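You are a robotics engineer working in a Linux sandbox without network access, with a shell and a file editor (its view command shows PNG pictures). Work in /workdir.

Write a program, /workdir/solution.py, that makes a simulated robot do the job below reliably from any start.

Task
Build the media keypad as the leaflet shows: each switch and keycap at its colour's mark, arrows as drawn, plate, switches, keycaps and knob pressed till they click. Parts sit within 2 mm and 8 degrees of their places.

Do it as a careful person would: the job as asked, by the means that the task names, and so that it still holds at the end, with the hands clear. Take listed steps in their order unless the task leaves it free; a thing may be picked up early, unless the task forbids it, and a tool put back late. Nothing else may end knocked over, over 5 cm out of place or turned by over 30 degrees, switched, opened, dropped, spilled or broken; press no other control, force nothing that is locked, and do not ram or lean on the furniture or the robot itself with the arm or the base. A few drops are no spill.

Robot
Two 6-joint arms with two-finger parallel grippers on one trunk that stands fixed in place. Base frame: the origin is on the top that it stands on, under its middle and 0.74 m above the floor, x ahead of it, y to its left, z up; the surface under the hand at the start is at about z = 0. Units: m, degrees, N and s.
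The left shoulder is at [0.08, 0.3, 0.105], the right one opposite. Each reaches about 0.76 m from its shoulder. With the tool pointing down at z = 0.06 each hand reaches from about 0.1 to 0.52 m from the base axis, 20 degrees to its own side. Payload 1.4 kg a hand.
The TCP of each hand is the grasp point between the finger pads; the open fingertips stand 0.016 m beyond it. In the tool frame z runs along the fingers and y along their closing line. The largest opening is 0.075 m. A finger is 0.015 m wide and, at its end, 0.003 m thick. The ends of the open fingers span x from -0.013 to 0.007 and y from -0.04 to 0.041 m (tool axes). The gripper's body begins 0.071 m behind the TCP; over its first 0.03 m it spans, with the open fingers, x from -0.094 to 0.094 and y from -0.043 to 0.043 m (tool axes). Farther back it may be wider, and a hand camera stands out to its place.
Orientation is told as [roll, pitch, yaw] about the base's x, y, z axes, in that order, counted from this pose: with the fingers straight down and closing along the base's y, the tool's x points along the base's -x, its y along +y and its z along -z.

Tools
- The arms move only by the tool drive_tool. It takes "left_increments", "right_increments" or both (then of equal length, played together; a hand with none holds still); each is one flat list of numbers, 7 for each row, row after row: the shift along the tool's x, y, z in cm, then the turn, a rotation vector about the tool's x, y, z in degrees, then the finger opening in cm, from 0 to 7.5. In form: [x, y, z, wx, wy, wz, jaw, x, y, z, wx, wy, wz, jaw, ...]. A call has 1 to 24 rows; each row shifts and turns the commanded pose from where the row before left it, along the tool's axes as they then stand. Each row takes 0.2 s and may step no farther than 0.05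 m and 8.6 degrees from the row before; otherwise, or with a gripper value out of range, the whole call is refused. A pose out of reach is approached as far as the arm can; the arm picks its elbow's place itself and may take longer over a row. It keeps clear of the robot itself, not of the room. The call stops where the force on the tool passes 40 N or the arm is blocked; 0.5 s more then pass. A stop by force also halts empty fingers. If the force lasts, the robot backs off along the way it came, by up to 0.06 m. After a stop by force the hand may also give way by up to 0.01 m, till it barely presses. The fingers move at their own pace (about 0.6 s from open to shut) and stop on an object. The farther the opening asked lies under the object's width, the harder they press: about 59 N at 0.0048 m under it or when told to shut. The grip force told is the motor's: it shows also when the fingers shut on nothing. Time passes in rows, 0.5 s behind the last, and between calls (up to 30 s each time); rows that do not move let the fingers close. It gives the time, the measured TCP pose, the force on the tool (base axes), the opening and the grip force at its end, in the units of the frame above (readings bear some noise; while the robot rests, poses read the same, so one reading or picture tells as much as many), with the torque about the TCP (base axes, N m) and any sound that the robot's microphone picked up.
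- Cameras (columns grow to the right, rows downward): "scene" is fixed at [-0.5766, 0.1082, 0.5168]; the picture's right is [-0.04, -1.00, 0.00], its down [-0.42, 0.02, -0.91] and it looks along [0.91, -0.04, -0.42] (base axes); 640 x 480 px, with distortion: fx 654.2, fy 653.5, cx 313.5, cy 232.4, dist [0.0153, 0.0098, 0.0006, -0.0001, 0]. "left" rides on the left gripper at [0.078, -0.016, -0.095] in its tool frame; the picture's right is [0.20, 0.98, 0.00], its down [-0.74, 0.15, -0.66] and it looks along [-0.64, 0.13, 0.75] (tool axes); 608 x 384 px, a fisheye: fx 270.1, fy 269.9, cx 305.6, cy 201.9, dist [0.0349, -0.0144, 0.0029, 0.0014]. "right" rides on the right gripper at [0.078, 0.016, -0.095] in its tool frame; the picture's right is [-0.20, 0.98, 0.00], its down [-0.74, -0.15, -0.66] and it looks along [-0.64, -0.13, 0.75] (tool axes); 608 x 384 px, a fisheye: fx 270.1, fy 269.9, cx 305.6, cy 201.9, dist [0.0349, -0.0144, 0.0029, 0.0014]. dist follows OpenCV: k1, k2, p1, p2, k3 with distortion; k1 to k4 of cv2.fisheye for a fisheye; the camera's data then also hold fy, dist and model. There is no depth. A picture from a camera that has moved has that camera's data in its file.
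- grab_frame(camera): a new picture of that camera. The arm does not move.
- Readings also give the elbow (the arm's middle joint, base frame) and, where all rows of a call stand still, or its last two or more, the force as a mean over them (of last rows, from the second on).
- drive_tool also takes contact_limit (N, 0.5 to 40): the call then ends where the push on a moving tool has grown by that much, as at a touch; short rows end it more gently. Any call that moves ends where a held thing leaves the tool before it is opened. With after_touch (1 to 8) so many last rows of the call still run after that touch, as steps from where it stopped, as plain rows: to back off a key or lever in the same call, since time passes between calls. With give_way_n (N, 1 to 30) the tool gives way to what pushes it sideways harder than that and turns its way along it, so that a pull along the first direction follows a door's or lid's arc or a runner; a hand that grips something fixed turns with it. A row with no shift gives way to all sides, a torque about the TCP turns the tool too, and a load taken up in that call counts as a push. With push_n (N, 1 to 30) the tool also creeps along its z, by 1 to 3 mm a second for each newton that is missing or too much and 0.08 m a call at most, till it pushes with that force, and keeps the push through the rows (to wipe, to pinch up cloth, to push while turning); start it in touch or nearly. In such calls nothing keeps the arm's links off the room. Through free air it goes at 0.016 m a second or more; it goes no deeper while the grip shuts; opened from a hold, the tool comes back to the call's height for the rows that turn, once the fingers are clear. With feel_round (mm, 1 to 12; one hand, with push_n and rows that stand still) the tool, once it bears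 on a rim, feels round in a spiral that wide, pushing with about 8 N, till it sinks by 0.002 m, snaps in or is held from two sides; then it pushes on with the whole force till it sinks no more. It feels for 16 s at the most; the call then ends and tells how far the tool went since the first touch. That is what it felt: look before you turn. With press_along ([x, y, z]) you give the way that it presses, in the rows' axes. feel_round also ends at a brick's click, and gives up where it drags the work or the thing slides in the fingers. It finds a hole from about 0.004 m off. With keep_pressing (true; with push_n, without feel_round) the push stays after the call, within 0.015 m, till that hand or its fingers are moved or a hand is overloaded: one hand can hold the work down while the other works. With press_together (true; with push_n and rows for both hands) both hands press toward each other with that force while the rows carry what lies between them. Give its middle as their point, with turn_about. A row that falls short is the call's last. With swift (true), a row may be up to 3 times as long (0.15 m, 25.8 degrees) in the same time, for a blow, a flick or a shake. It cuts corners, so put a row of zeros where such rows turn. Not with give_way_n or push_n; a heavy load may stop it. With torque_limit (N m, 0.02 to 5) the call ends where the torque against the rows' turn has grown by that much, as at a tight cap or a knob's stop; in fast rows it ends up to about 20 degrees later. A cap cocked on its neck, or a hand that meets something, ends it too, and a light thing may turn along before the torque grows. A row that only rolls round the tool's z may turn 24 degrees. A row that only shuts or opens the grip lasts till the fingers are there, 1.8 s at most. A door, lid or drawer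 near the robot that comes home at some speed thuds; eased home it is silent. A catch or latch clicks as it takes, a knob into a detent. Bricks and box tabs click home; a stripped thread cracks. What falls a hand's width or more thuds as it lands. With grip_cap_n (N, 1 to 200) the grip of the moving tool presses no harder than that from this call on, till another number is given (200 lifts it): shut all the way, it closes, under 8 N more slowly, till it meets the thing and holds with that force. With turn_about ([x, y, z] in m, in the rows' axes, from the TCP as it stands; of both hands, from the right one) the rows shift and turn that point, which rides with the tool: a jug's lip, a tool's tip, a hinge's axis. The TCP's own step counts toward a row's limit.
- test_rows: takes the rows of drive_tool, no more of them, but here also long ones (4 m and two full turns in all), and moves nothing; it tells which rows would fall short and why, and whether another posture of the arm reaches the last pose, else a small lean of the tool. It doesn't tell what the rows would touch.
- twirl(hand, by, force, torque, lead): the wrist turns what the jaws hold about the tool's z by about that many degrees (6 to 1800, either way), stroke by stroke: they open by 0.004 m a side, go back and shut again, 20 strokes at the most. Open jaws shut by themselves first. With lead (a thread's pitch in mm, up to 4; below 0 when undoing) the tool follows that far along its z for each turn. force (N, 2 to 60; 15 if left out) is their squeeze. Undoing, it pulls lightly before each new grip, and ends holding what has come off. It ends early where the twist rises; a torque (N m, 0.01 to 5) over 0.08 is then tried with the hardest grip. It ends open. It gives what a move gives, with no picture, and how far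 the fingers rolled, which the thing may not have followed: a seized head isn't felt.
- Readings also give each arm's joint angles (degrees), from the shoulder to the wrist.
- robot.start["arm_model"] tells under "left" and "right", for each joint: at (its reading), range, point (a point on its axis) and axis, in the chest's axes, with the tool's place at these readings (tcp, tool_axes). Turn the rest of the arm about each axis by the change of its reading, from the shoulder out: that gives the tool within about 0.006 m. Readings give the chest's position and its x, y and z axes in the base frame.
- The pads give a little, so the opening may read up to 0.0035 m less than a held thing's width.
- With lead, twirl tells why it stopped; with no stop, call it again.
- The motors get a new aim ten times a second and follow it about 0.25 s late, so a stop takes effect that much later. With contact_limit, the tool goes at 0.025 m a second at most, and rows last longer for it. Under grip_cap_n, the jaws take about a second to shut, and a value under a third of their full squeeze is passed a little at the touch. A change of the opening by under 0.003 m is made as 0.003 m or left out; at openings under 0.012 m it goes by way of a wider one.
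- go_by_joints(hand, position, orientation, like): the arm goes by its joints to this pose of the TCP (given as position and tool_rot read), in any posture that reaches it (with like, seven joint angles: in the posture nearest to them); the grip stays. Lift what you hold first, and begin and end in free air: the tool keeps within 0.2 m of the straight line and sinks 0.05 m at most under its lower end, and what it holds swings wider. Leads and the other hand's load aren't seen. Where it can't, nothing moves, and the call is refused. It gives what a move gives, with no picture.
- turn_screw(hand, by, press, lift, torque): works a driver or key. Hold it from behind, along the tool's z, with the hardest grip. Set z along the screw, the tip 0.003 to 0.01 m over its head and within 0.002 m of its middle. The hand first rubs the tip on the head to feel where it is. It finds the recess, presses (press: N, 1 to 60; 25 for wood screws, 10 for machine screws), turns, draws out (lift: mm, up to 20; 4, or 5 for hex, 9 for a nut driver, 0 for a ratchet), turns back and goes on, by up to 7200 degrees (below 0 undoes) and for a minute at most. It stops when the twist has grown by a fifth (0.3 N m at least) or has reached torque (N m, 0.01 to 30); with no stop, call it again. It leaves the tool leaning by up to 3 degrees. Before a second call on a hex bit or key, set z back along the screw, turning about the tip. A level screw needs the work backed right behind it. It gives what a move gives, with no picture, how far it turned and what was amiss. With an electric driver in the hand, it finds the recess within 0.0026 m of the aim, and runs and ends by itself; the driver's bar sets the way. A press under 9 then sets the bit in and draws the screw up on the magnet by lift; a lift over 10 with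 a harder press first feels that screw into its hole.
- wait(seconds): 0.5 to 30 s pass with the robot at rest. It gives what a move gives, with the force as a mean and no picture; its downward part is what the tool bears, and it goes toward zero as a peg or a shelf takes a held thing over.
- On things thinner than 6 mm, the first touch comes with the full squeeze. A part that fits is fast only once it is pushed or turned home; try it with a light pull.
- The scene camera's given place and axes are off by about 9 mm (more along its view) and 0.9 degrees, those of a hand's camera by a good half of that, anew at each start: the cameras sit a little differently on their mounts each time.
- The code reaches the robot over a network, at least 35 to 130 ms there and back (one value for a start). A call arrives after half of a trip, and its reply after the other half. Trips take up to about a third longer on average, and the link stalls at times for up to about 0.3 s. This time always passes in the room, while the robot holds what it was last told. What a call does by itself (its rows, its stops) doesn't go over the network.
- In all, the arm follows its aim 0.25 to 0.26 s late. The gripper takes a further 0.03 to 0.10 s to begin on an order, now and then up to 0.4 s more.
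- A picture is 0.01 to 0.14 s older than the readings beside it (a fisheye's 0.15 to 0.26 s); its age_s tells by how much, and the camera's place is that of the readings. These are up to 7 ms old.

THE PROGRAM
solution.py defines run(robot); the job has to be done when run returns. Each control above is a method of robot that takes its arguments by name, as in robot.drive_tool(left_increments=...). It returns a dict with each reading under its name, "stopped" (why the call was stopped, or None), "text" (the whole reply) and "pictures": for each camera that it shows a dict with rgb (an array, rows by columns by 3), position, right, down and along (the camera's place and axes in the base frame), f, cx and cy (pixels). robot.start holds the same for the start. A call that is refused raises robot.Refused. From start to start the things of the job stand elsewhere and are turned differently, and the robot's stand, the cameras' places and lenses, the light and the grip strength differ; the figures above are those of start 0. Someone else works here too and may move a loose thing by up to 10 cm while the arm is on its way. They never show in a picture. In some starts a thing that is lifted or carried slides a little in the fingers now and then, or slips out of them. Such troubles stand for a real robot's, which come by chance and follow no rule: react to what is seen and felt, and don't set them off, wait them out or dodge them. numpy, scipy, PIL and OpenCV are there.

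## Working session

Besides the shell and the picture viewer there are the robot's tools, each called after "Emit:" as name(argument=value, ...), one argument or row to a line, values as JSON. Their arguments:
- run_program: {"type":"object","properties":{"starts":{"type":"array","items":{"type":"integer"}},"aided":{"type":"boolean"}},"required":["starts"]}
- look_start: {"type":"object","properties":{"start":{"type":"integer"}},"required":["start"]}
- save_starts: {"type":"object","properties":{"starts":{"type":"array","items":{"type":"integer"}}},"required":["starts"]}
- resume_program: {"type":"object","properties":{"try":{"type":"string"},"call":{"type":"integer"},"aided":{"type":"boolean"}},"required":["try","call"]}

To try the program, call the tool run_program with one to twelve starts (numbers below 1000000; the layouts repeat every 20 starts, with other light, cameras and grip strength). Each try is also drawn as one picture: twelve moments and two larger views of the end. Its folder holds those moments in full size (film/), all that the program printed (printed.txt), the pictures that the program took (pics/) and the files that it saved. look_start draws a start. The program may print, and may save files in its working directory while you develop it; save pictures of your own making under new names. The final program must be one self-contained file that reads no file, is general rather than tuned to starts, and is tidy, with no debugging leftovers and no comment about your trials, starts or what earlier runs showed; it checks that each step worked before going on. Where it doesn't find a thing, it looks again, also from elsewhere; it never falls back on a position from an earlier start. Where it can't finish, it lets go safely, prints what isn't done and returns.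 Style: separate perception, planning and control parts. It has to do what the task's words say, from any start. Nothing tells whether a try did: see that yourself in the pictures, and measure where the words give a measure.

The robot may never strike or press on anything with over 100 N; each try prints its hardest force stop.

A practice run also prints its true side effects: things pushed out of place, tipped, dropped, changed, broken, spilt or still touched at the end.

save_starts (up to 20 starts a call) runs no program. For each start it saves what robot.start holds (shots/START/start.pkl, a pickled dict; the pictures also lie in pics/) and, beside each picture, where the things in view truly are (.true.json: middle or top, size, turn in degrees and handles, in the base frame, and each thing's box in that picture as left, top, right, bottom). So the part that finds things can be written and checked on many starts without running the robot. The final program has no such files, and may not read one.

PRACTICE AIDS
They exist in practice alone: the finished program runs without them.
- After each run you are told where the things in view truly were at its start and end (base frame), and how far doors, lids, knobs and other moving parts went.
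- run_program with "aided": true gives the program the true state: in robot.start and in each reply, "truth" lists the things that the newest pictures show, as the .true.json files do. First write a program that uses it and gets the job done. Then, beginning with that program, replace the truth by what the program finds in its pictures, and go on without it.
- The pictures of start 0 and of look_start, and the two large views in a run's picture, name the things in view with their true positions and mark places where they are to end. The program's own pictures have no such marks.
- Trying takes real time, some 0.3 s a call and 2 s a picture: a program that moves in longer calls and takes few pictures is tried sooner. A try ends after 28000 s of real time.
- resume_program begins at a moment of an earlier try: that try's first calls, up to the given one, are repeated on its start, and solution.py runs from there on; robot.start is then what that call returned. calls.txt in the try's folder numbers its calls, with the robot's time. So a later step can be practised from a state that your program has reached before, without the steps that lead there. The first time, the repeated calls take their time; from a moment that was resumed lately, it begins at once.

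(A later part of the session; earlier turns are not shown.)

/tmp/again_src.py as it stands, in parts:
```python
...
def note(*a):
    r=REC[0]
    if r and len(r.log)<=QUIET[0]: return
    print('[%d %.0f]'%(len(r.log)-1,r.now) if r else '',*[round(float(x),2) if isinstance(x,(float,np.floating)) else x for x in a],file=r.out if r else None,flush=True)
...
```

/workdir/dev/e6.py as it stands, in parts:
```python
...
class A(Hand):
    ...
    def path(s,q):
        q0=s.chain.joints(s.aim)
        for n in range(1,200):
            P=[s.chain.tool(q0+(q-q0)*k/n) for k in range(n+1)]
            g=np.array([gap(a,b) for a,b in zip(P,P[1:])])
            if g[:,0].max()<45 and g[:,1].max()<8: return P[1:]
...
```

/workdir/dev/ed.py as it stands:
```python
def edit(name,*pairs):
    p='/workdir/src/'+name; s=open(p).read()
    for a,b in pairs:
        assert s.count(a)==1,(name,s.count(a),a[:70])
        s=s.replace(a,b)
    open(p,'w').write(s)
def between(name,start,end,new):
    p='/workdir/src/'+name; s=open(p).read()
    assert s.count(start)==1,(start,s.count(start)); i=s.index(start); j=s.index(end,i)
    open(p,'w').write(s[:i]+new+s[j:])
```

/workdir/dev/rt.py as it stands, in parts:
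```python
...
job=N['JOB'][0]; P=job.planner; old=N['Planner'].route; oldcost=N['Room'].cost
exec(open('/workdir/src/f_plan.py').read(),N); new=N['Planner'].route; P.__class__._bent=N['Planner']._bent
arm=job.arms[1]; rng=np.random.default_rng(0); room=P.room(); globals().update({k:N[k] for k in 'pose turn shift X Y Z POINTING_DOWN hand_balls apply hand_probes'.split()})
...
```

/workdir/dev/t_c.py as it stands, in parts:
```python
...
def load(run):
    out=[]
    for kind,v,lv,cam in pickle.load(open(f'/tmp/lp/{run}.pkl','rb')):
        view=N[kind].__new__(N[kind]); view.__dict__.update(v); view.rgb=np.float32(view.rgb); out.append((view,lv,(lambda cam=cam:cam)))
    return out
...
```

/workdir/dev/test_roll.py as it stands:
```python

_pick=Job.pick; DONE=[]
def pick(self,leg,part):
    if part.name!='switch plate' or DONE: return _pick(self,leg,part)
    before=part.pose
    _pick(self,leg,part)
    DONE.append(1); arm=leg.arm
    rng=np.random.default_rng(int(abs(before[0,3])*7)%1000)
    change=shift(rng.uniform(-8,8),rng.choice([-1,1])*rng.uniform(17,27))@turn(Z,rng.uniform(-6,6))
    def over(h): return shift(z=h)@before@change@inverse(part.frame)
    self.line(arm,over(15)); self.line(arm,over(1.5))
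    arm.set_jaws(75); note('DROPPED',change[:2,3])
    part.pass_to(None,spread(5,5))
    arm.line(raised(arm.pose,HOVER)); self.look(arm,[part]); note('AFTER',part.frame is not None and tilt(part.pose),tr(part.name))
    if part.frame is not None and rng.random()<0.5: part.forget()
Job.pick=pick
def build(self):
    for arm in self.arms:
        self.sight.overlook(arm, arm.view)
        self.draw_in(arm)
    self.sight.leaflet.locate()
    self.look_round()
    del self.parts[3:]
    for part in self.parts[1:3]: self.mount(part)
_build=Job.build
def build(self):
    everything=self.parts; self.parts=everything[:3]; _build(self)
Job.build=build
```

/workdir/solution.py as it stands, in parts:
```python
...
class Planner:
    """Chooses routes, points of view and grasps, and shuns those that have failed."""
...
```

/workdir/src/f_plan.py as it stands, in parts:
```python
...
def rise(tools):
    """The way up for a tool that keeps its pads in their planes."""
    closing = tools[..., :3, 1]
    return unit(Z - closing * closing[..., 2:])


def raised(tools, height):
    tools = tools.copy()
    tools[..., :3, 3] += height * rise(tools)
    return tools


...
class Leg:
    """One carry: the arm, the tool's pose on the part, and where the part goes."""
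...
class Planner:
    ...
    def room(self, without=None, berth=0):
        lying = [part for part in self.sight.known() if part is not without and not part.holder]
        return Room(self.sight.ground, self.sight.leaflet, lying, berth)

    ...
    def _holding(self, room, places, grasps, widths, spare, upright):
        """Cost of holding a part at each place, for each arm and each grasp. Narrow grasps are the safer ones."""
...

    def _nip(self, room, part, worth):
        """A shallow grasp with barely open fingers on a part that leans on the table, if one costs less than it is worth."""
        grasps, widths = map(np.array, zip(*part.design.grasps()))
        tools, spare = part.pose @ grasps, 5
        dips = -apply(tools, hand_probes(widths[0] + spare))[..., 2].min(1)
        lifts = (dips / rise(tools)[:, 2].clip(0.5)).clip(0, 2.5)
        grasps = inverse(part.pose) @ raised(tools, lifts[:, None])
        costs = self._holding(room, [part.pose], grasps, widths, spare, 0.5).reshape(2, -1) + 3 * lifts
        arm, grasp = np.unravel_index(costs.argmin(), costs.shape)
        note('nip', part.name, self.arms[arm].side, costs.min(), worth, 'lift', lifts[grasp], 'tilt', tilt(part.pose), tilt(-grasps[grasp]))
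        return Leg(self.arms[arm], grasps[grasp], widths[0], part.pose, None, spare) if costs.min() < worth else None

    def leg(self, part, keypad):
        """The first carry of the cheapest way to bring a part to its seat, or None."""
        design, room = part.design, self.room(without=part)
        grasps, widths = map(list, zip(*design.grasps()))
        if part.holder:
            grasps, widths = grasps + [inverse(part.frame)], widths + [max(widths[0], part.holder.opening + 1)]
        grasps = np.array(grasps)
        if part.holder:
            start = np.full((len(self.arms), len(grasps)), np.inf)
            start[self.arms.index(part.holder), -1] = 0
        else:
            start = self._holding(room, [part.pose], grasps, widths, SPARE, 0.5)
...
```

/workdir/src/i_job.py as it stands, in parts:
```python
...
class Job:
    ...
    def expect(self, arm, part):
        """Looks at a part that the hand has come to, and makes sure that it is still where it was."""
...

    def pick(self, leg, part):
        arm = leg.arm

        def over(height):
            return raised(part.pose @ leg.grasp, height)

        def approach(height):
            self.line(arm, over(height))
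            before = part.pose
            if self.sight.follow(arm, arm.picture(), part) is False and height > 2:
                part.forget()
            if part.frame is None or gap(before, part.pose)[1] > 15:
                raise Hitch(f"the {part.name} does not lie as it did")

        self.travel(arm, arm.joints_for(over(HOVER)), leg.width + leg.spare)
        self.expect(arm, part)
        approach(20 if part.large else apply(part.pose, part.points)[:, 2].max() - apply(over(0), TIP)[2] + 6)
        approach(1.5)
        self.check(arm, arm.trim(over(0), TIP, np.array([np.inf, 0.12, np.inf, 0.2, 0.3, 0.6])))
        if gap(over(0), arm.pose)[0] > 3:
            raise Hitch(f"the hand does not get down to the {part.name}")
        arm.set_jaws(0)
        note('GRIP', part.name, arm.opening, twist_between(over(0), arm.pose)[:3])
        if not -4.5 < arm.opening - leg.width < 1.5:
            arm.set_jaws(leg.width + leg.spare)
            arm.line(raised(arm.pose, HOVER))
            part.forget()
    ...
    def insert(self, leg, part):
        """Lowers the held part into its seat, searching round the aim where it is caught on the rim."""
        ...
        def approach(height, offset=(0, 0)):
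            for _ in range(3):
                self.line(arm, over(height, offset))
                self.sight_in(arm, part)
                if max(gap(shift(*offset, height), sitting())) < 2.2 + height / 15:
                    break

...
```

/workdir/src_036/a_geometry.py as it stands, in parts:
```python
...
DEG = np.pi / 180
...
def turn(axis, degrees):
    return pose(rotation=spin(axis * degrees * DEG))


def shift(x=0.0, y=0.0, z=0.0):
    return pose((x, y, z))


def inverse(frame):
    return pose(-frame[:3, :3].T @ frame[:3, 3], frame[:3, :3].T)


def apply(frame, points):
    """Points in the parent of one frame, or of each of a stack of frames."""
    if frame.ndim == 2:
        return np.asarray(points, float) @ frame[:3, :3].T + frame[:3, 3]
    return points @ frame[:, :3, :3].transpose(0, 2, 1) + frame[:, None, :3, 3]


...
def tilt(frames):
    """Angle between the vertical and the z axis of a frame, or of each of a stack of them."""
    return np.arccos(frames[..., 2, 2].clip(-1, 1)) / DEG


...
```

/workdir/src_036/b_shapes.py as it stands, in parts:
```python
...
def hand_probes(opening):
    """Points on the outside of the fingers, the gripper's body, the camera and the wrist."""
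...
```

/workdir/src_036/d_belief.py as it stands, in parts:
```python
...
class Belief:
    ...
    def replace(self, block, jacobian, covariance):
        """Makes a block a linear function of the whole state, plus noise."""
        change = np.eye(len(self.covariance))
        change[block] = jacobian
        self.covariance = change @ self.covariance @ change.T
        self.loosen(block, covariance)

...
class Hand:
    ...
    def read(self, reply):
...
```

Emit:
run_program(
  starts=[174,175,176,180,181,183,185,187],
  aided=true,
)

```text
start 174: the program ran to its end; ended at 264 s after 195 calls; force stops 0; side effects: none; picture: runs/040_start174/film.png
truly, at the start (base frame, m): keypad case middle [0.254, 0.052, 0.012], turned -174.0 degrees; circuit board middle [0.251, 0.199, 0.02], turned 88.0 degrees; switch plate middle [0.308, 0.268, 0.016], turned -79.0 degrees; red key switch middle [0.356, -0.239, 0.014], turned -98.0 degrees; yellow key switch middle [0.371, -0.138, 0.014], turned -98.0 degrees; green key switch middle [0.179, -0.302, 0.009], turned 79.0 degrees; blue key switch middle [0.182, -0.032, 0.009], turned 18.0 degrees; purple key switch middle [0.361, -0.205, 0.014], turned -98.0 degrees; red keycap middle [0.249, -0.129, 0.006], turned -17.0 degrees; yellow keycap middle [0.163, -0.184, 0.006], turned -105.0 degrees; green keycap middle [0.305, -0.157, 0.006], turned 15.0 degrees; blue keycap middle [0.365, -0.357, 0.006], turned 163.0 degrees; purple keycap middle [0.244, -0.196, 0.006], turned -128.0 degrees; volume knob middle [0.247, -0.028, 0.008], turned 63.0 degrees; plate rest middle [0.308, 0.268, 0.007], turned -79.0 degrees; switch holder middle [0.361, -0.205, 0.004], turned -98.0 degrees
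truly, at the end (base frame, m): keypad case middle [0.254, 0.052, 0.012], turned -174.0 degrees; circuit board middle [0.253, 0.052, 0.025], turned -174.0 degrees; switch plate middle [0.254, 0.052, 0.019], turned -174.0 degrees; red key switch middle [0.356, -0.239, 0.014], turned -98.0 degrees; yellow key switch middle [0.371, -0.138, 0.014], turned -98.0 degrees; green key switch middle [0.179, -0.302, 0.009], turned 79.0 degrees; blue key switch middle [0.182, -0.032, 0.009], turned 18.0 degrees; purple key switch middle [0.361, -0.205, 0.014], turned -98.0 degrees; red keycap middle [0.249, -0.129, 0.006], turned -17.0 degrees; yellow keycap middle [0.163, -0.184, 0.006], turned -105.0 degrees; green keycap middle [0.305, -0.157, 0.006], turned 15.0 degrees; blue keycap middle [0.365, -0.357, 0.006], turned 163.0 degrees; purple keycap middle [0.244, -0.196, 0.006], turned -128.0 degrees; volume knob middle [0.247, -0.028, 0.008], turned 63.0 degrees; board rest middle [0.219, 0.251, 0.007], turned -80.0 degrees; plate rest middle [0.308, 0.267, 0.007], turned -79.0 degrees
The keypad is built.
cpu 27 calls 196

start 175: the program ran to its end; ended at 304 s after 220 calls; force stops 0; side effects: none; picture: runs/040_start175/film.png
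truly, at the start (base frame, m): keypad case middle [0.29, -0.115, 0.012], turned -42.0 degrees; circuit board middle [0.204, -0.146, 0.01], turned -39.0 degrees; switch plate middle [0.226, 0.107, 0.016], turned -29.0 degrees; red key switch middle [0.484, -0.114, 0.009], turned -129.0 degrees; yellow key switch middle [0.355, -0.047, 0.009], turned -153.0 degrees; green key switch middle [0.523, -0.31, 0.014], turned -45.0 degrees; blue key switch middle [0.457, -0.031, 0.009], turned -75.0 degrees; purple key switch middle [0.474, -0.262, 0.014], turned -45.0 degrees; red keycap middle [0.336, -0.319, 0.006], turned 50.0 degrees; yellow keycap middle [0.363, -0.392, 0.006], turned 106.0 degrees; green keycap middle [0.39, -0.245, 0.006], turned 151.0 degrees; blue keycap middle [0.409, -0.443, 0.006], turned -15.0 degrees; purple keycap middle [0.377, -0.338, 0.006], turned 113.0 degrees; volume knob middle [0.371, 0.01, 0.008], turned -160.0 degrees; switch holder middle [0.474, -0.262, 0.004], turned -45.0 degrees; headphones middle [0.245, 0.434, 0.037], turned -57.0 degrees
truly, at the end (base frame, m): keypad case middle [0.29, -0.115, 0.012], turned -42.0 degrees; circuit board middle [0.289, -0.116, 0.025], turned -42.0 degrees; switch plate middle [0.29, -0.115, 0.019], turned -42.0 degrees; red key switch middle [0.484, -0.114, 0.009], turned -129.0 degrees; yellow key switch middle [0.355, -0.047, 0.009], turned -153.0 degrees; green key switch middle [0.523, -0.31, 0.014], turned -45.0 degrees; blue key switch middle [0.457, -0.031, 0.009], turned -75.0 degrees; purple key switch middle [0.474, -0.262, 0.014], turned -45.0 degrees; red keycap middle [0.336, -0.319, 0.006], turned 50.0 degrees; yellow keycap middle [0.363, -0.392, 0.006], turned 106.0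 degrees; green keycap middle [0.39, -0.245, 0.006], turned 151.0 degrees; blue keycap middle [0.409, -0.443, 0.006], turned -15.0 degrees; purple keycap middle [0.377, -0.338, 0.006], turned 113.0 degrees; volume knob middle [0.371, 0.01, 0.008], turned -160.0 degrees; headphones middle [0.245, 0.434, 0.037], turned -57.0 degrees; plate rest middle [0.226, 0.106, 0.007], turned -29.0 degrees
Trying again: the hand does not get down to the switch plate.
The keypad is built.
cpu 27 calls 221

start 176: the program ran to its end; ended at 537 s after 340 calls; force stops 0; side effects: none; picture: runs/040_start176/film.png
truly, at the start (base frame, m): keypad case middle [0.256, 0.178, 0.012], turned 106.0 degrees; circuit board middle [0.381, 0.41, 0.018], turned 128.0 degrees; switch plate middle [0.526, 0.168, 0.016], turned -136.0 degrees; red key switch middle [0.226, -0.147, 0.009], turned 54.0 degrees; yellow key switch middle [0.289, -0.061, 0.009], turned -129.0 degrees; green key switch middle [0.044, -0.133, 0.009], turned 36.0 degrees; blue key switch middle [0.186, -0.026, 0.014], turned -135.0 degrees; purple key switch middle [0.26, -0.104, 0.009], turned 175.0 degrees; red keycap middle [0.142, 0.077, 0.006], turned 166.0 degrees; yellow keycap middle [0.07, -0.083, 0.006], turned -111.0 degrees; green keycap middle [0.18, 0.049, 0.006], turned 156.0 degrees; blue keycap middle [-0.05, -0.068, 0.006], turned -9.0 degrees; purple keycap middle [0.123, 0.126, 0.006], turned 65.0 degrees; volume knob middle [0.354, 0.039, 0.008], turned -118.0 degrees; board rest middle [0.33, 0.351, 0.007], turned -154.0 degrees; computer mouse middle [0.272, -0.421, 0.019], turned -120.0 degrees
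truly, at the end (base frame, m): keypad case middle [0.256, 0.178, 0.012], turned 106.0 degrees; circuit board middle [0.256, 0.178, 0.025], turned 106.0 degrees; switch plate middle [0.544, 0.159, 0.015], turned -137.0 degrees; red key switch middle [0.226, -0.147, 0.009], turned 54.0 degrees; yellow key switch middle [0.289, -0.061, 0.009], turned -129.0 degrees; green key switch middle [0.044, -0.133, 0.009], turned 36.0 degrees; blue key switch middle [0.186, -0.026, 0.014], turned -135.0 degrees; purple key switch middle [0.26, -0.104, 0.009], turned 175.0 degrees; red keycap middle [0.142, 0.077, 0.006], turned 166.0 degrees; yellow keycap middle [0.07, -0.083, 0.006], turned -111.0 degrees; green keycap middle [0.18, 0.049, 0.006], turned 156.0 degrees; blue keycap middle [-0.05, -0.068, 0.006], turned -9.0 degrees; purple keycap middle [0.123, 0.126, 0.006], turned 65.0 degrees; volume knob middle [0.354, 0.039, 0.008], turned -118.0 degrees; computer mouse middle [0.272, -0.421, 0.019], turned -120.0 degrees; board rest middle [0.33, 0.351, 0.007], turned -154.0 degrees
Trying again: there is no way to bring the switch plate to its place.
Trying again: there is no way to bring the switch plate to its place.
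Trying again: there is no way to bring the switch plate to its place.
Trying again: there is no way to bring the switch plate to its place.
Trying again: there is no way to bring the switch plate to its place.
Trying again: there is no way to bring the switch plate to its place.
Trying again: there is no way to bring the switch plate to its place.
Trying again: there is no way to bring the switch plate to its place.
Trying again: there is no way to bring the switch plate to its place.
Trying again: there is no way to bring the switch plate to its place.
Trying again: there is no way to bring the switch plate to its place.
Trying again: there is no way to bring the switch plate to its place.
Trying again: there is no way to bring the switch plate to its place.
Trying again: there is no way to bring the switch plate to its place.
Trying again: there is no way to bring the switch plate to its place.
Trying again: there is no way to bring the switch plate to its place.
Trying again: there is no way to bring the switch plate to its place.
Trying again: there is no way to bring the switch plate to its place.
Trying again: there is no way to bring the switch plate to its place.
Trying again: there is no way to bring the switch plate to its place.
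Trying again: there is no way to bring the switch plate to its place.
Trying again: there is no way to bring the switch plate to its place.
Trying again: there is no way to bring the switch plate to its place.
Trying again: there is no way to bring the switch plate to its place.
Trying again: there is no way to bring the switch plate to its place.
Trying again: there is no way to bring the switch plate to its place.
Trying again: there is no way to bring the switch plate to its place.
Trying again: there is no way to bring the switch plate to its place.
Trying again: there is no way to bring the switch plate to its place.
Not finished: the switch plate could not be mounted; the switch plate is not mounted.
cpu 51 calls 341

start 180: the program ran to its end; ended at 502 s after 331 calls; force stops 0; side effects: none; picture: runs/040_start180/film.png
truly, at the start (base frame, m): keypad case middle [0.371, 0.094, 0.012], turned -58.0 degrees; circuit board middle [0.298, 0.303, 0.01], turned -109.0 degrees; switch plate middle [0.521, 0.183, 0.016], turned -116.0 degrees; red key switch middle [0.372, -0.048, 0.009], turned 75.0 degrees; yellow key switch middle [0.336, 0.007, 0.009], turned -16.0 degrees; green key switch middle [0.2, -0.087, 0.009], turned -148.0 degrees; blue key switch middle [0.293, -0.009, 0.009], turned -56.0 degrees; purple key switch middle [0.156, 0.024, 0.009], turned 88.0 degrees; red keycap middle [0.139, 0.121, 0.006], turned -179.0 degrees; yellow keycap middle [0.035, 0.092, 0.006], turned -155.0 degrees; green keycap middle [0.213, 0.157, 0.006], turned -26.0 degrees; blue keycap middle [0.171, -0.167, 0.006], turned 175.0 degrees; purple keycap middle [0.202, 0.06, 0.006], turned -126.0 degrees; volume knob middle [0.278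, 0.076, 0.008], turned -132.0 degrees; board rest middle [0.473, 0.297, 0.007], turned -153.0 degrees; computer mouse middle [0.272, -0.421, 0.019], turned -120.0 degrees
truly, at the end (base frame, m): keypad case middle [0.371, 0.094, 0.012], turned -58.0 degrees; circuit board middle [0.372, 0.094, 0.025], turned -58.0 degrees; switch plate middle [0.538, 0.167, 0.014], turned -113.0 degrees; red key switch middle [0.372, -0.048, 0.009], turned 75.0 degrees; yellow key switch middle [0.336, 0.007, 0.009], turned -16.0 degrees; green key switch middle [0.2, -0.087, 0.009], turned -148.0 degrees; blue key switch middle [0.293, -0.009, 0.009], turned -56.0 degrees; purple key switch middle [0.156, 0.024, 0.009], turned 88.0 degrees; red keycap middle [0.139, 0.121, 0.006], turned -179.0 degrees; yellow keycap middle [0.035, 0.092, 0.006], turned -155.0 degrees; green keycap middle [0.213, 0.157, 0.006], turned -26.0 degrees; blue keycap middle [0.171, -0.167, 0.006], turned 175.0 degrees; purple keycap middle [0.202, 0.06, 0.006], turned -126.0 degrees; volume knob middle [0.278, 0.076, 0.008], turned -132.0 degrees; computer mouse middle [0.272, -0.421, 0.019], turned -120.0 degrees; switch holder middle [0.162, -0.05, 0.004], turned -135.0 degrees
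Trying again: there is no way to bring the switch plate to its place.
Trying again: there is no way to bring the switch plate to its place.
Trying again: there is no way to bring the switch plate to its place.
Trying again: there is no way to bring the switch plate to its place.
Trying again: there is no way to bring the switch plate to its place.
Trying again: there is no way to bring the switch plate to its place.
Trying again: there is no way to bring the switch plate to its place.
Trying again: there is no way to bring the switch plate to its place.
Trying again: there is no way to bring the switch plate to its place.
Trying again: there is no way to bring the switch plate to its place.
Trying again: there is no way to bring the switch plate to its place.
Trying again: there is no way to bring the switch plate to its place.
Trying again: there is no way to bring the switch plate to its place.
Trying again: there is no way to bring the switch plate to its place.
Trying again: there is no way to bring the switch plate to its place.
Trying again: there is no way to bring the switch plate to its place.
Trying again: there is no way to bring the switch plate to its place.
Trying again: there is no way to bring the switch plate to its place.
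Trying again: there is no way to bring the switch plate to its place.
Trying again: there is no way to bring the switch plate to its place.
Trying again: there is no way to bring the switch plate to its place.
Trying again: there is no way to bring the switch plate to its place.
Trying again: there is no way to bring the switch plate to its place.
Trying again: there is no way to bring the switch plate to its place.
Trying again: there is no way to bring the switch plate to its place.
Trying again: there is no way to bring the switch plate to its place.
Trying again: there is no way to bring the switch plate to its place.
Trying again: there is no way to bring the switch plate to its place.
Trying again: there is no way to bring the switch plate to its place.
Not finished: the switch plate could not be mounted; the switch plate is not mounted.
cpu 77 calls 332

start 181: the program ran to its end; ended at 269 s after 195 calls; force stops 0; side effects: none; picture: runs/040_start181/film.png
truly, at the start (base frame, m): keypad case middle [0.322, 0.419, 0.012], turned 95.0 degrees; circuit board middle [0.405, 0.045, 0.01], turned -134.0 degrees; switch plate middle [0.542, 0.308, 0.016], turned -129.0 degrees; red key switch middle [0.217, -0.132, 0.009], turned -70.0 degrees; yellow key switch middle [0.268, 0.081, 0.009], turned 179.0 degrees; green key switch middle [0.258, -0.146, 0.009], turned -144.0 degrees; blue key switch middle [0.312, -0.063, 0.009], turned 32.0 degrees; purple key switch middle [0.197, -0.015, 0.014], turned -135.0 degrees; red keycap middle [0.305, 0.057, 0.006], turned 98.0 degrees; yellow keycap middle [0.184, -0.086, 0.006], turned -142.0 degrees; green keycap middle [0.172, 0.092, 0.006], turned -32.0 degrees; blue keycap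 middle [0.106, -0.09, 0.006], turned 109.0 degrees; purple keycap middle [0.092, 0.002, 0.006], turned 83.0 degrees; volume knob middle [0.291, 0.117, 0.008], turned -123.0 degrees; board rest middle [0.452, 0.339, 0.007], turned -135.0 degrees; computer mouse middle [0.307, -0.386, 0.019], turned -120.0 degrees
truly, at the end (base frame, m): keypad case middle [0.322, 0.419, 0.012], turned 95.0 degrees; circuit board middle [0.322, 0.419, 0.025], turned 95.0 degrees; switch plate middle [0.322, 0.419, 0.019], turned 95.0 degrees; red key switch middle [0.217, -0.132, 0.009], turned -70.0 degrees; yellow key switch middle [0.268, 0.081, 0.009], turned 179.0 degrees; green key switch middle [0.258, -0.146, 0.009], turned -144.0 degrees; blue key switch middle [0.312, -0.063, 0.009], turned 32.0 degrees; purple key switch middle [0.197, -0.015, 0.014], turned -135.0 degrees; red keycap middle [0.305, 0.057, 0.006], turned 98.0 degrees; yellow keycap middle [0.184, -0.086, 0.006], turned -142.0 degrees; green keycap middle [0.172, 0.092, 0.006], turned -32.0 degrees; blue keycap middle [0.106, -0.09, 0.006], turned 109.0 degrees; purple keycap middle [0.092, 0.002, 0.006], turned 83.0 degrees; volume knob middle [0.291, 0.117, 0.008], turned -123.0 degrees; computer mouse middle [0.307, -0.386, 0.019], turned -120.0 degrees; board rest middle [0.452, 0.339, 0.007], turned -135.0 degrees
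The keypad is built.
cpu 27 calls 196

start 183: the program ran to its end; ended at 222 s after 175 calls; force stops 0; side effects: none; picture: runs/040_start183/film.png
truly, at the start (base frame, m): keypad case middle [0.298, 0.229, 0.012], turned -25.0 degrees; circuit board middle [0.537, 0.144, 0.01], turned 40.0 degrees; switch plate middle [0.507, 0.231, 0.016], turned -129.0 degrees; red key switch middle [0.173, -0.039, 0.014], turned -135.0 degrees; yellow key switch middle [0.38, 0.054, 0.009], turned 91.0 degrees; green key switch middle [0.205, -0.105, 0.009], turned 176.0 degrees; blue key switch middle [0.256, -0.023, 0.009], turned 44.0 degrees; purple key switch middle [0.197, -0.015, 0.014], turned -135.0 degrees; yellow keycap middle [0.108, -0.045, 0.006], turned -146.0 degrees; green keycap middle [0.287, 0.008, 0.006], turned 21.0 degrees; blue keycap middle [0.032, -0.097, 0.006], turned 142.0 degrees; purple keycap middle [0.215, 0.136, 0.006], turned -179.0 degrees; volume knob middle [0.429, 0.039, 0.008], turned 17.0 degrees; board rest middle [0.452, 0.339, 0.007], turned -135.0 degrees; computer mouse middle [0.307, -0.386, 0.019], turned -120.0 degrees; plate rest middle [0.507, 0.231, 0.007], turned -129.0 degrees
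truly, at the end (base frame, m): keypad case middle [0.298, 0.229, 0.012], turned -25.0 degrees; circuit board middle [0.298, 0.229, 0.025], turned -26.0 degrees; switch plate middle [0.298, 0.229, 0.019], turned -25.0 degrees; red key switch middle [0.173, -0.039, 0.014], turned -135.0 degrees; yellow key switch middle [0.38, 0.054, 0.009], turned 91.0 degrees; green key switch middle [0.205, -0.105, 0.009], turned 176.0 degrees; blue key switch middle [0.256, -0.023, 0.009], turned 44.0 degrees; purple key switch middle [0.197, -0.015, 0.014], turned -135.0 degrees; red keycap middle [0.176, 0.186, 0.006], turned -136.0 degrees; yellow keycap middle [0.108, -0.045, 0.006], turned -146.0 degrees; green keycap middle [0.287, 0.008, 0.006], turned 21.0 degrees; blue keycap middle [0.032, -0.097, 0.006], turned 142.0 degrees; purple keycap middle [0.215, 0.136, 0.006], turned -179.0 degrees; volume knob middle [0.429, 0.039, 0.008], turned 17.0 degrees; computer mouse middle [0.307, -0.386, 0.019], turned -120.0 degrees; board rest middle [0.452, 0.339, 0.007], turned -135.0 degrees
The keypad is built.
cpu 19 calls 176

start 185: the program ran to its end; ended at 319 s after 251 calls; force stops 0; side effects: none; picture: runs/040_start185/film.png
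truly, at the start (base frame, m): keypad case middle [0.352, -0.171, 0.012], turned -170.0 degrees; circuit board middle [0.144, -0.01, 0.01], turned 97.0 degrees; switch plate middle [0.378, 0.053, 0.016], turned -102.0 degrees; red key switch middle [0.356, -0.352, 0.009], turned 93.0 degrees; yellow key switch middle [0.208, -0.151, 0.009], turned -159.0 degrees; blue key switch middle [0.3, -0.337, 0.014], turned -90.0 degrees; purple key switch middle [0.148, -0.201, 0.009], turned 84.0 degrees; red keycap middle [0.134, -0.153, 0.006], turned -154.0 degrees; yellow keycap middle [0.158, -0.437, 0.006], turned -117.0 degrees; green keycap middle [0.23, -0.107, 0.006], turned 158.0 degrees; blue keycap middle [0.348, -0.396, 0.006], turned -64.0 degrees; purple keycap middle [0.224, -0.354, 0.006], turned 112.0 degrees; volume knob middle [0.442, -0.306, 0.008], turned 175.0 degrees; switch holder middle [0.3, -0.371, 0.004], turned -90.0 degrees; headphones middle [0.63, 0.284, 0.037], turned -102.0 degrees; plate rest middle [0.378, 0.053, 0.007], turned -102.0 degrees
truly, at the end (base frame, m): keypad case middle [0.352, -0.171, 0.012], turned -170.0 degrees; circuit board middle [0.352, -0.171, 0.025], turned -170.0 degrees; switch plate middle [0.352, -0.171, 0.019], turned -171.0 degrees; red key switch middle [0.356, -0.352, 0.009], turned 93.0 degrees; yellow key switch middle [0.208, -0.151, 0.009], turned -159.0 degrees; green key switch middle [0.14, -0.328, 0.009], turned 170.0 degrees; blue key switch middle [0.3, -0.337, 0.014], turned -90.0 degrees; purple key switch middle [0.148, -0.201, 0.009], turned 84.0 degrees; red keycap middle [0.134, -0.153, 0.006], turned -154.0 degrees; yellow keycap middle [0.158, -0.437, 0.006], turned -117.0 degrees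; green keycap middle [0.23, -0.107, 0.006], turned 158.0 degrees; blue keycap middle [0.348, -0.396, 0.006], turned -64.0 degrees; purple keycap middle [0.224, -0.354, 0.006], turned 112.0 degrees; volume knob middle [0.442, -0.306, 0.008], turned 175.0 degrees; switch holder middle [0.3, -0.371, 0.004], turned -90.0 degrees; board rest middle [0.23, 0.059, 0.007], turned -90.0 degrees
The keypad is built.
cpu 30 calls 252

start 187: the program ran to its end; ended at 609 s after 481 calls; force stops 0; side effects: none; picture: runs/040_start187/film.png
truly, at the start (base frame, m): keypad case middle [0.413, -0.042, 0.012], turned 115.0 degrees; circuit board middle [0.167, 0.445, 0.01], turned -43.0 degrees; switch plate middle [0.371, 0.341, 0.016], turned -69.0 degrees; red key switch middle [0.381, 0.08, 0.009], turned 136.0 degrees; yellow key switch middle [0.378, 0.146, 0.009], turned -20.0 degrees; green key switch middle [0.228, 0.052, 0.009], turned 36.0 degrees; blue key switch middle [0.163, 0.118, 0.009], turned -136.0 degrees; purple key switch middle [0.26, 0.087, 0.009], turned -84.0 degrees; red keycap middle [0.182, 0.052, 0.006], turned -46.0 degrees; yellow keycap middle [0.19, -0.025, 0.006], turned -96.0 degrees; green keycap middle [0.277, 0.302, 0.006], turned -49.0 degrees; blue keycap middle [0.232, -0.025, 0.006], turned -80.0 degrees; purple keycap middle [0.091, 0.105, 0.006], turned -76.0 degrees; volume knob middle [0.296, 0.164, 0.008], turned -44.0 degrees; plate rest middle [0.371, 0.341, 0.007], turned -69.0 degrees; leaflet middle [0.6, 0.315, 0.133], turned -84.0 degrees
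truly, at the end (base frame, m): keypad case middle [0.413, -0.042, 0.012], turned 115.0 degrees; circuit board middle [0.413, -0.042, 0.025], turned 115.0 degrees; switch plate middle [0.391, 0.345, 0.014], turned -69.0 degrees; red key switch middle [0.381, 0.08, 0.009], turned 136.0 degrees; yellow key switch middle [0.378, 0.146, 0.009], turned -20.0 degrees; green key switch middle [0.228, 0.052, 0.009], turned 36.0 degrees; blue key switch middle [0.163, 0.118, 0.009], turned -136.0 degrees; purple key switch middle [0.26, 0.087, 0.009], turned -84.0 degrees; red keycap middle [0.182, 0.052, 0.006], turned -46.0 degrees; yellow keycap middle [0.19, -0.025, 0.006], turned -96.0 degrees; green keycap middle [0.277, 0.302, 0.006], turned -49.0 degrees; blue keycap middle [0.232, -0.025, 0.006], turned -80.0 degrees; purple keycap middle [0.091, 0.105, 0.006], turned -76.0 degrees; volume knob middle [0.296, 0.164, 0.008], turned -44.0 degrees; plate rest middle [0.371, 0.341, 0.007], turned -69.0 degrees; board rest middle [0.226, 0.533, 0.007], turned -76.0 degrees
Trying again: the circuit board does not lie as it did.
Trying again: the hand does not get down to the switch plate.
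Trying again: there is no way to bring the switch plate to its place.
Trying again: the hand does not get down to the switch plate.
Trying again: there is no way to bring the switch plate to its place.
Trying again: the hand does not get down to the switch plate.
Trying again: there is no way to bring the switch plate to its place.
Trying again: the hand does not get down to the switch plate.
Trying again: there is no way to bring the switch plate to its place.
Trying again: the hand does not get down to the switch plate.
Trying again: there is no way to bring the switch plate to its place.
Trying again: the hand does not get down to the switch plate.
Trying again: there is no way to bring the switch plate to its place.
Trying again: the hand does not get down to the switch plate.
Trying again: there is no way to bring the switch plate to its place.
Trying again: the hand does not get down to the switch plate.
Trying again: there is no way to bring the switch plate to its place.
Trying again: the hand does not get down to the switch plate.
Trying again: there is no way to bring the switch plate to its place.
Trying again: the hand does not get down to the switch plate.
Trying again: there is no way to bring the switch plate to its place.
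Trying again: the hand does not get down to the switch plate.
Trying again: there is no way to bring the switch plate to its place.
Trying again: the hand does not get down to the switch plate.
Trying again: there is no way to bring the switch plate to its place.
Trying again: the hand does not get down to the switch plate.
Trying again: there is no way to bring the switch plate to its place.
Trying again: the hand does not get down to the switch plate.
Trying again: there is no way to bring the switch plate to its place.
Trying again: there is no way to bring the switch plate to its place.
Not finished: the switch plate could not be mounted; the switch plate is not mounted.
cpu 53 calls 482
```

```bash
cd /workdir; cp dev/solution_036.py solution.py
for s in 174 175 176 180 181 183 185 187; do echo "== $s"; sed -n '/DROPPED/,$p' runs/040_start$s/notes.txt | grep -E "DROPPED|AFTER|FOUND switch plate|nip|GRIP|HELD|HITCH|leg |TRY|TEXT|REFUSED" | grep -v "heard: snap" | head -7 | cut -c1-175; done
```

```text
== 174
[120 165] DROPPED [  6.73 -26.23]
[123 168] AFTER 18.88 [284. 261.  13.] yaw -85 tilt 19
[142 202] FOUND switch plate [285.1 260.5  10.6] yaw -85 tilt 18 | true [284. 261.  13.] yaw -85 tilt 19
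[142 202] leg switch plate left cost 3.25 1.94 tilt 15.0 to [253.81  50.84  16.71] SEAT
[162 224] GRIP switch plate 51.3 [-0.99 -0.92 -0.04]
[165 227] HELD switch plate 51.3 [-0.6  0.   0.1 -0.7 -0.6 -0. ]
[165 227] leg switch plate left cost 1.7 0.0 tilt 15.66 to [254.25  50.49  17.01] SEAT
== 175
[121 162] DROPPED [-2.17 19.36]
[124 165] AFTER 28.23 [234. 124.  15.] yaw -29 tilt 28
[151 216] FOUND switch plate [233.6 122.6  12.9] yaw -28 tilt 18 | true [234. 124.  15.] yaw -29 tilt 28
[151 216] leg switch plate left cost 4.95 1.21 tilt 15.0 to [ 289.16 -117.2    17.07] SEAT
[158 229] FOUND switch plate [231.7 123.2  12.5] yaw -29 tilt 29 | true [234. 124.  15.] yaw -29 tilt 28
[167 238] HITCH the hand does not get down to the switch plate
[167 238] nip switch plate left 15.05 75.0 lift 1.93 tilt 28.68 15.0
== 176
[122 172] DROPPED [-7.49 18.83]
[125 175] AFTER 26.19 [544. 159.  15.] yaw -137 tilt 27
[125 175] nip switch plate left inf 75.0 lift 2.5 tilt 26.19 180.0
[125 175] leg switch plate left cost inf inf tilt 180.0 to [257.57 177.03  17.01] SEAT
[125 175] HITCH there is no way to bring the switch plate to its place
[142 206] FOUND switch plate [544.9 159.3  14.5] yaw -137 tilt 27 | true [544. 159.  15.] yaw -137 tilt 27
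[142 206] nip switch plate left inf 75.0 lift 2.5 tilt 26.58 180.0
== 180
[116 156] DROPPED [ 6.13 23.53]
[119 159] AFTER 21.4 [538. 167.  14.] yaw -113 tilt 22
[119 159] nip switch plate left inf 75.0 lift 2.5 tilt 21.4 180.0
[119 159] leg switch plate left cost inf inf tilt 180.0 to [368.17  94.01  16.46] SEAT
[119 159] HITCH there is no way to bring the switch plate to its place
[139 190] FOUND switch plate [537.  165.5  16.9] yaw -114 tilt 12 | true [538. 167.  14.] yaw -113 tilt 22
[139 190] nip switch plate left inf 75.0 lift 2.5 tilt 11.53 180.0
== 181
[118 166] DROPPED [ -7.77 -18.86]
[121 168] FOUND switch plate [532.9 329.1  11.1] yaw -129 tilt 27 | true [532. 327.  14.] yaw -130 tilt 27
[121 168] AFTER 26.74 [532. 327.  14.] yaw -130 tilt 27
[138 200] FOUND switch plate [533.4 327.7  11.9] yaw -129 tilt 27 | true [532. 327.  14.] yaw -130 tilt 27
[138 200] nip switch plate left 6.9 75.0 lift 1.72 tilt 26.91 0.0
[158 223] GRIP switch plate 50.8 [-1.29 -0.13  0.98]
[161 225] HELD switch plate 50.8 [-0.9 -0.   1.1 -0.4  0.   0.2]
== 183
[114 151] DROPPED [ -3.85 -17.38]
[117 154] AFTER 22.06 [495. 244.  15.] yaw -123 tilt 22
[117 154] leg switch plate left cost 1.14 1.14 tilt 0.0 to [296.79 230.18  17.01] SEAT
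[136 174] GRIP switch plate 50.9 [ 0.19 -0.39  0.86]
[139 177] HELD switch plate 50.9 [ 0.4 -0.   0.5 -0.1 -0.5 -0.2]
[139 177] leg switch plate left cost 0.0 0.0 tilt 0.5 to [296.66 230.08  17.01] SEAT
[162 208] TRY switch plate [0. 0.] True [-1.  -0.5  3.5 -0.1  1.9 -0. ] F [-1.6  0.5  2.8]
== 185
[114 154] DROPPED [-0.32 24.74]
[117 156] AFTER 23.85 [401.  49.  13.] yaw -101 tilt 24
[133 184] FOUND switch plate [399.9  47.8   9.1] yaw -102 tilt 24 | true [401.  49.  13.] yaw -101 tilt 24
[133 184] nip switch plate right 34.84 75.0 lift 2.5 tilt 23.62 30.0
[148 201] GRIP switch plate 50.6 [-0.38  0.06 -0.33]
[151 203] HELD switch plate 50.6 [ 0.4 -0.  -0.1  0.2  0.3 -0.2]
[151 203] leg switch plate right cost 5.24 0.0 tilt 30.27 to [ 351.86 -170.12   16.23] SEAT
== 187
[140 196] DROPPED [ 4.07 21.15]
[143 199] FOUND switch plate [390.  345.4  11.2] yaw -68 tilt 27 | true [391. 345.  14.] yaw -69 tilt 27
[143 199] AFTER 26.89 [391. 345.  14.] yaw -69 tilt 27
[155 219] FOUND switch plate [392.6 346.4  13.9] yaw -68 tilt 17 | true [391. 345.  14.] yaw -69 tilt 27
[155 219] leg switch plate left cost 21.66 2.35 tilt 15.0 to [150.  -90.    0.1] STOPOVER
[160 227] FOUND switch plate [389.7 344.2  11. ] yaw -69 tilt 27 | true [391. 345.  14.] yaw -69 tilt 27
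[174 242] HITCH the hand does not get down to the switch plate
```

```bash
cd /workdir/dev; python - <<'EOF'
from ed import *
between('f_plan.py','    def _nip(','    def leg(self, part, keypad):','''    def _nip(self, room, part, worth):
        """A shallow grasp on a long part that leans on the table with one edge, if one costs less than it is worth.

        The fingers barely open and go down to the table. Where the hand cannot lean along, it takes the part askew.
        """
        options, middle = [], part.pose @ shift(*part.design.grip)
        square, widths = map(np.array, zip(*part.design.grasps()))
        opening = widths[0] + 6
        for skew in range(-30, 31, 6):
            tools = middle @ turn(X, skew) @ inverse(middle) @ part.pose @ square
            drop = widths[0] / 2 * abs(np.sin(skew * DEG))
            dips = -apply(tools, hand_probes(opening))[..., 2].min(1) / rise(tools)[:, 2].clip(0.5)
            lifts = (dips + drop).clip(0, 2.5)
            grasps = inverse(part.pose) @ raised(tools, lifts[:, None] - drop)
            costs = self._holding(room, [part.pose], grasps, widths, 6, 0.5).reshape(2, -1) + 3 * lifts + abs(skew) / 2
            arm, grasp = np.unravel_index(costs.argmin(), costs.shape)
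            width = widths[0] * np.cos(skew * DEG) + 1
            options.append((costs.min(), Leg(self.arms[arm], grasps[grasp], width, part.pose, None, opening - width)))
        cost, leg = min(options, key=lambda option: option[0])
        note('nip', part.name, leg.arm.side, cost, worth, 'tilt', tilt(part.pose), 'skew', np.arcsin(leg.grasp[2, 1]) / DEG, 'lean', tilt(-part.pose @ leg.grasp), np.round([o[0] for o in options]))
        return leg if cost < worth else None

''')
edit('f_plan.py',
('''        """The first carry of the cheapest way to bring a part to its seat, or None."""
''','''        """The first carry of the cheapest way to bring a part to its seat; none for a long part that is held askew."""
        if part.holder and part.large and abs(part.frame[1, 2]) > np.sin(9 * DEG):
            return None
'''))
edit('i_job.py',
('''        self.expect(arm, part)
        approach(20 if''','''        self.expect(arm, part)
        if part.large and abs(tilt(part.pose) - lean) > 5:
            return
        approach(20 if'''),
('''    def pick(self, leg, part):
        arm = leg.arm
''','''    def pick(self, leg, part):
        """Takes a part, unless it is seen from close by to lean so differently that the grasp has to be planned anew."""
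        arm, lean = leg.arm, tilt(part.pose)
'''))
EOF
sed -i 's/^    _pick(self,leg,part)$/    _pick(self,leg,part)\n    if not part.holder: return/' test_roll.py
python - <<'EOF'
s=open('/workdir/dev/test_roll.py').read()
s=s.replace("rng.choice([-1,1])*rng.uniform(17,27))","side*rng.uniform(17,27))").replace("    change=shift(","    side=np.sign(before[:2,1]@(before[:2,3]-arm.chain.foot[:2]))*(1 if rng.random()<0.85 else -1)\n    change=shift(")
s+='''
_mount=Job.mount
def mount(self,part):
    import io
    with contextlib.redirect_stdout(io.StringIO()): _mount(self,part)
Job.mount=mount
'''
open('/workdir/dev/test_roll.py','w').write(s)
EOF
python build.py test_roll.py && python - <<'EOF'
import sys; sys.path.insert(0,'/workdir'); import solution as S, numpy as np, types
from types import SimpleNamespace as NS
import pickle
st=pickle.load(open('/workdir/shots/16/start.pkl','rb'))
job=S.Job(NS(start=st,Refused=Exception))
plate=job.parts[2]
for yaw,xy in ((-137,(544,159)),(-113,(538,167)),(-69,(391,345))):
  for roll in (-27,27):
    f=S.turn(S.Z,yaw)@S.turn(S.X,roll); f[:3,3]=(*xy,-S.apply(f,plate.points)[:,2].min()); plate.frame=f
    leg=job.planner._nip(job.planner.room(without=plate),plate,75)
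    if leg:
        t=f@leg.grasp; o=leg.width+leg.spare
        print('   tips',S.apply(t,[S.TIP+(0,o/2,0),S.TIP-(0,o/2,0)])[:,2].round(1),'closed, in plate',S.apply(leg.grasp,[S.TIP+(0,leg.width/2,0),S.TIP-(0,leg.width/2,0)]).round(1).tolist())
EOF
```

```text
 nip switch plate left 14.21 75 tilt 27.0 skew 24.0 lean 30.14 [ inf  inf  inf  inf  inf  inf 144. 145.  14.  14.  23.]
   tips [3.  6.1] closed, in plate [[0.6, 26.1, 3.6], [0.6, -18.3, -16.1]]
 nip switch plate left 7.79 75 tilt 27.0 skew 0.0 lean 27.0 [ 24.  14.  12.  10.   9.   8. 119. 123. 128. 132.  inf]
   tips [ 1.3 27.6] closed, in plate [[-0.0, -26.5, 2.9], [0.0, 26.5, 2.9]]
 nip switch plate left 25.91 75 tilt 27.0 skew 30.0 lean 15.29 [inf inf inf inf inf inf inf inf inf inf 26.]
   tips [4.6 1.5] closed, in plate [[-0.1, 25.5, 4.4], [-0.1, -14.4, -18.6]]
 nip switch plate left 7.79 75 tilt 27.0 skew -0.0 lean 27.0 [ inf  16.  11.  10.   8.   8. 119. 123. 128. 132.  inf]
   tips [27.6  1.3] closed, in plate [[0.0, 26.5, 2.9], [0.0, -26.5, 2.9]]
 nip switch plate left 10.06 75 tilt 27.0 skew -12.0 lean 21.09 [inf inf inf inf inf inf 13. 10. 11. 12. 22.]
   tips [17.1  2.1] closed, in plate [[0.1, -24.4, -7.5], [0.1, 26.3, 3.3]]
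 nip switch plate left 7.79 75 tilt 27.0 skew -0.0 lean 27.0 [ 22.  12.  11.  10.   8.   8. 119. 123. 128. 132.  inf]
   tips [27.6  1.3] closed, in plate [[0.0, 26.5, 2.9], [0.0, -26.5, 2.9]]
```

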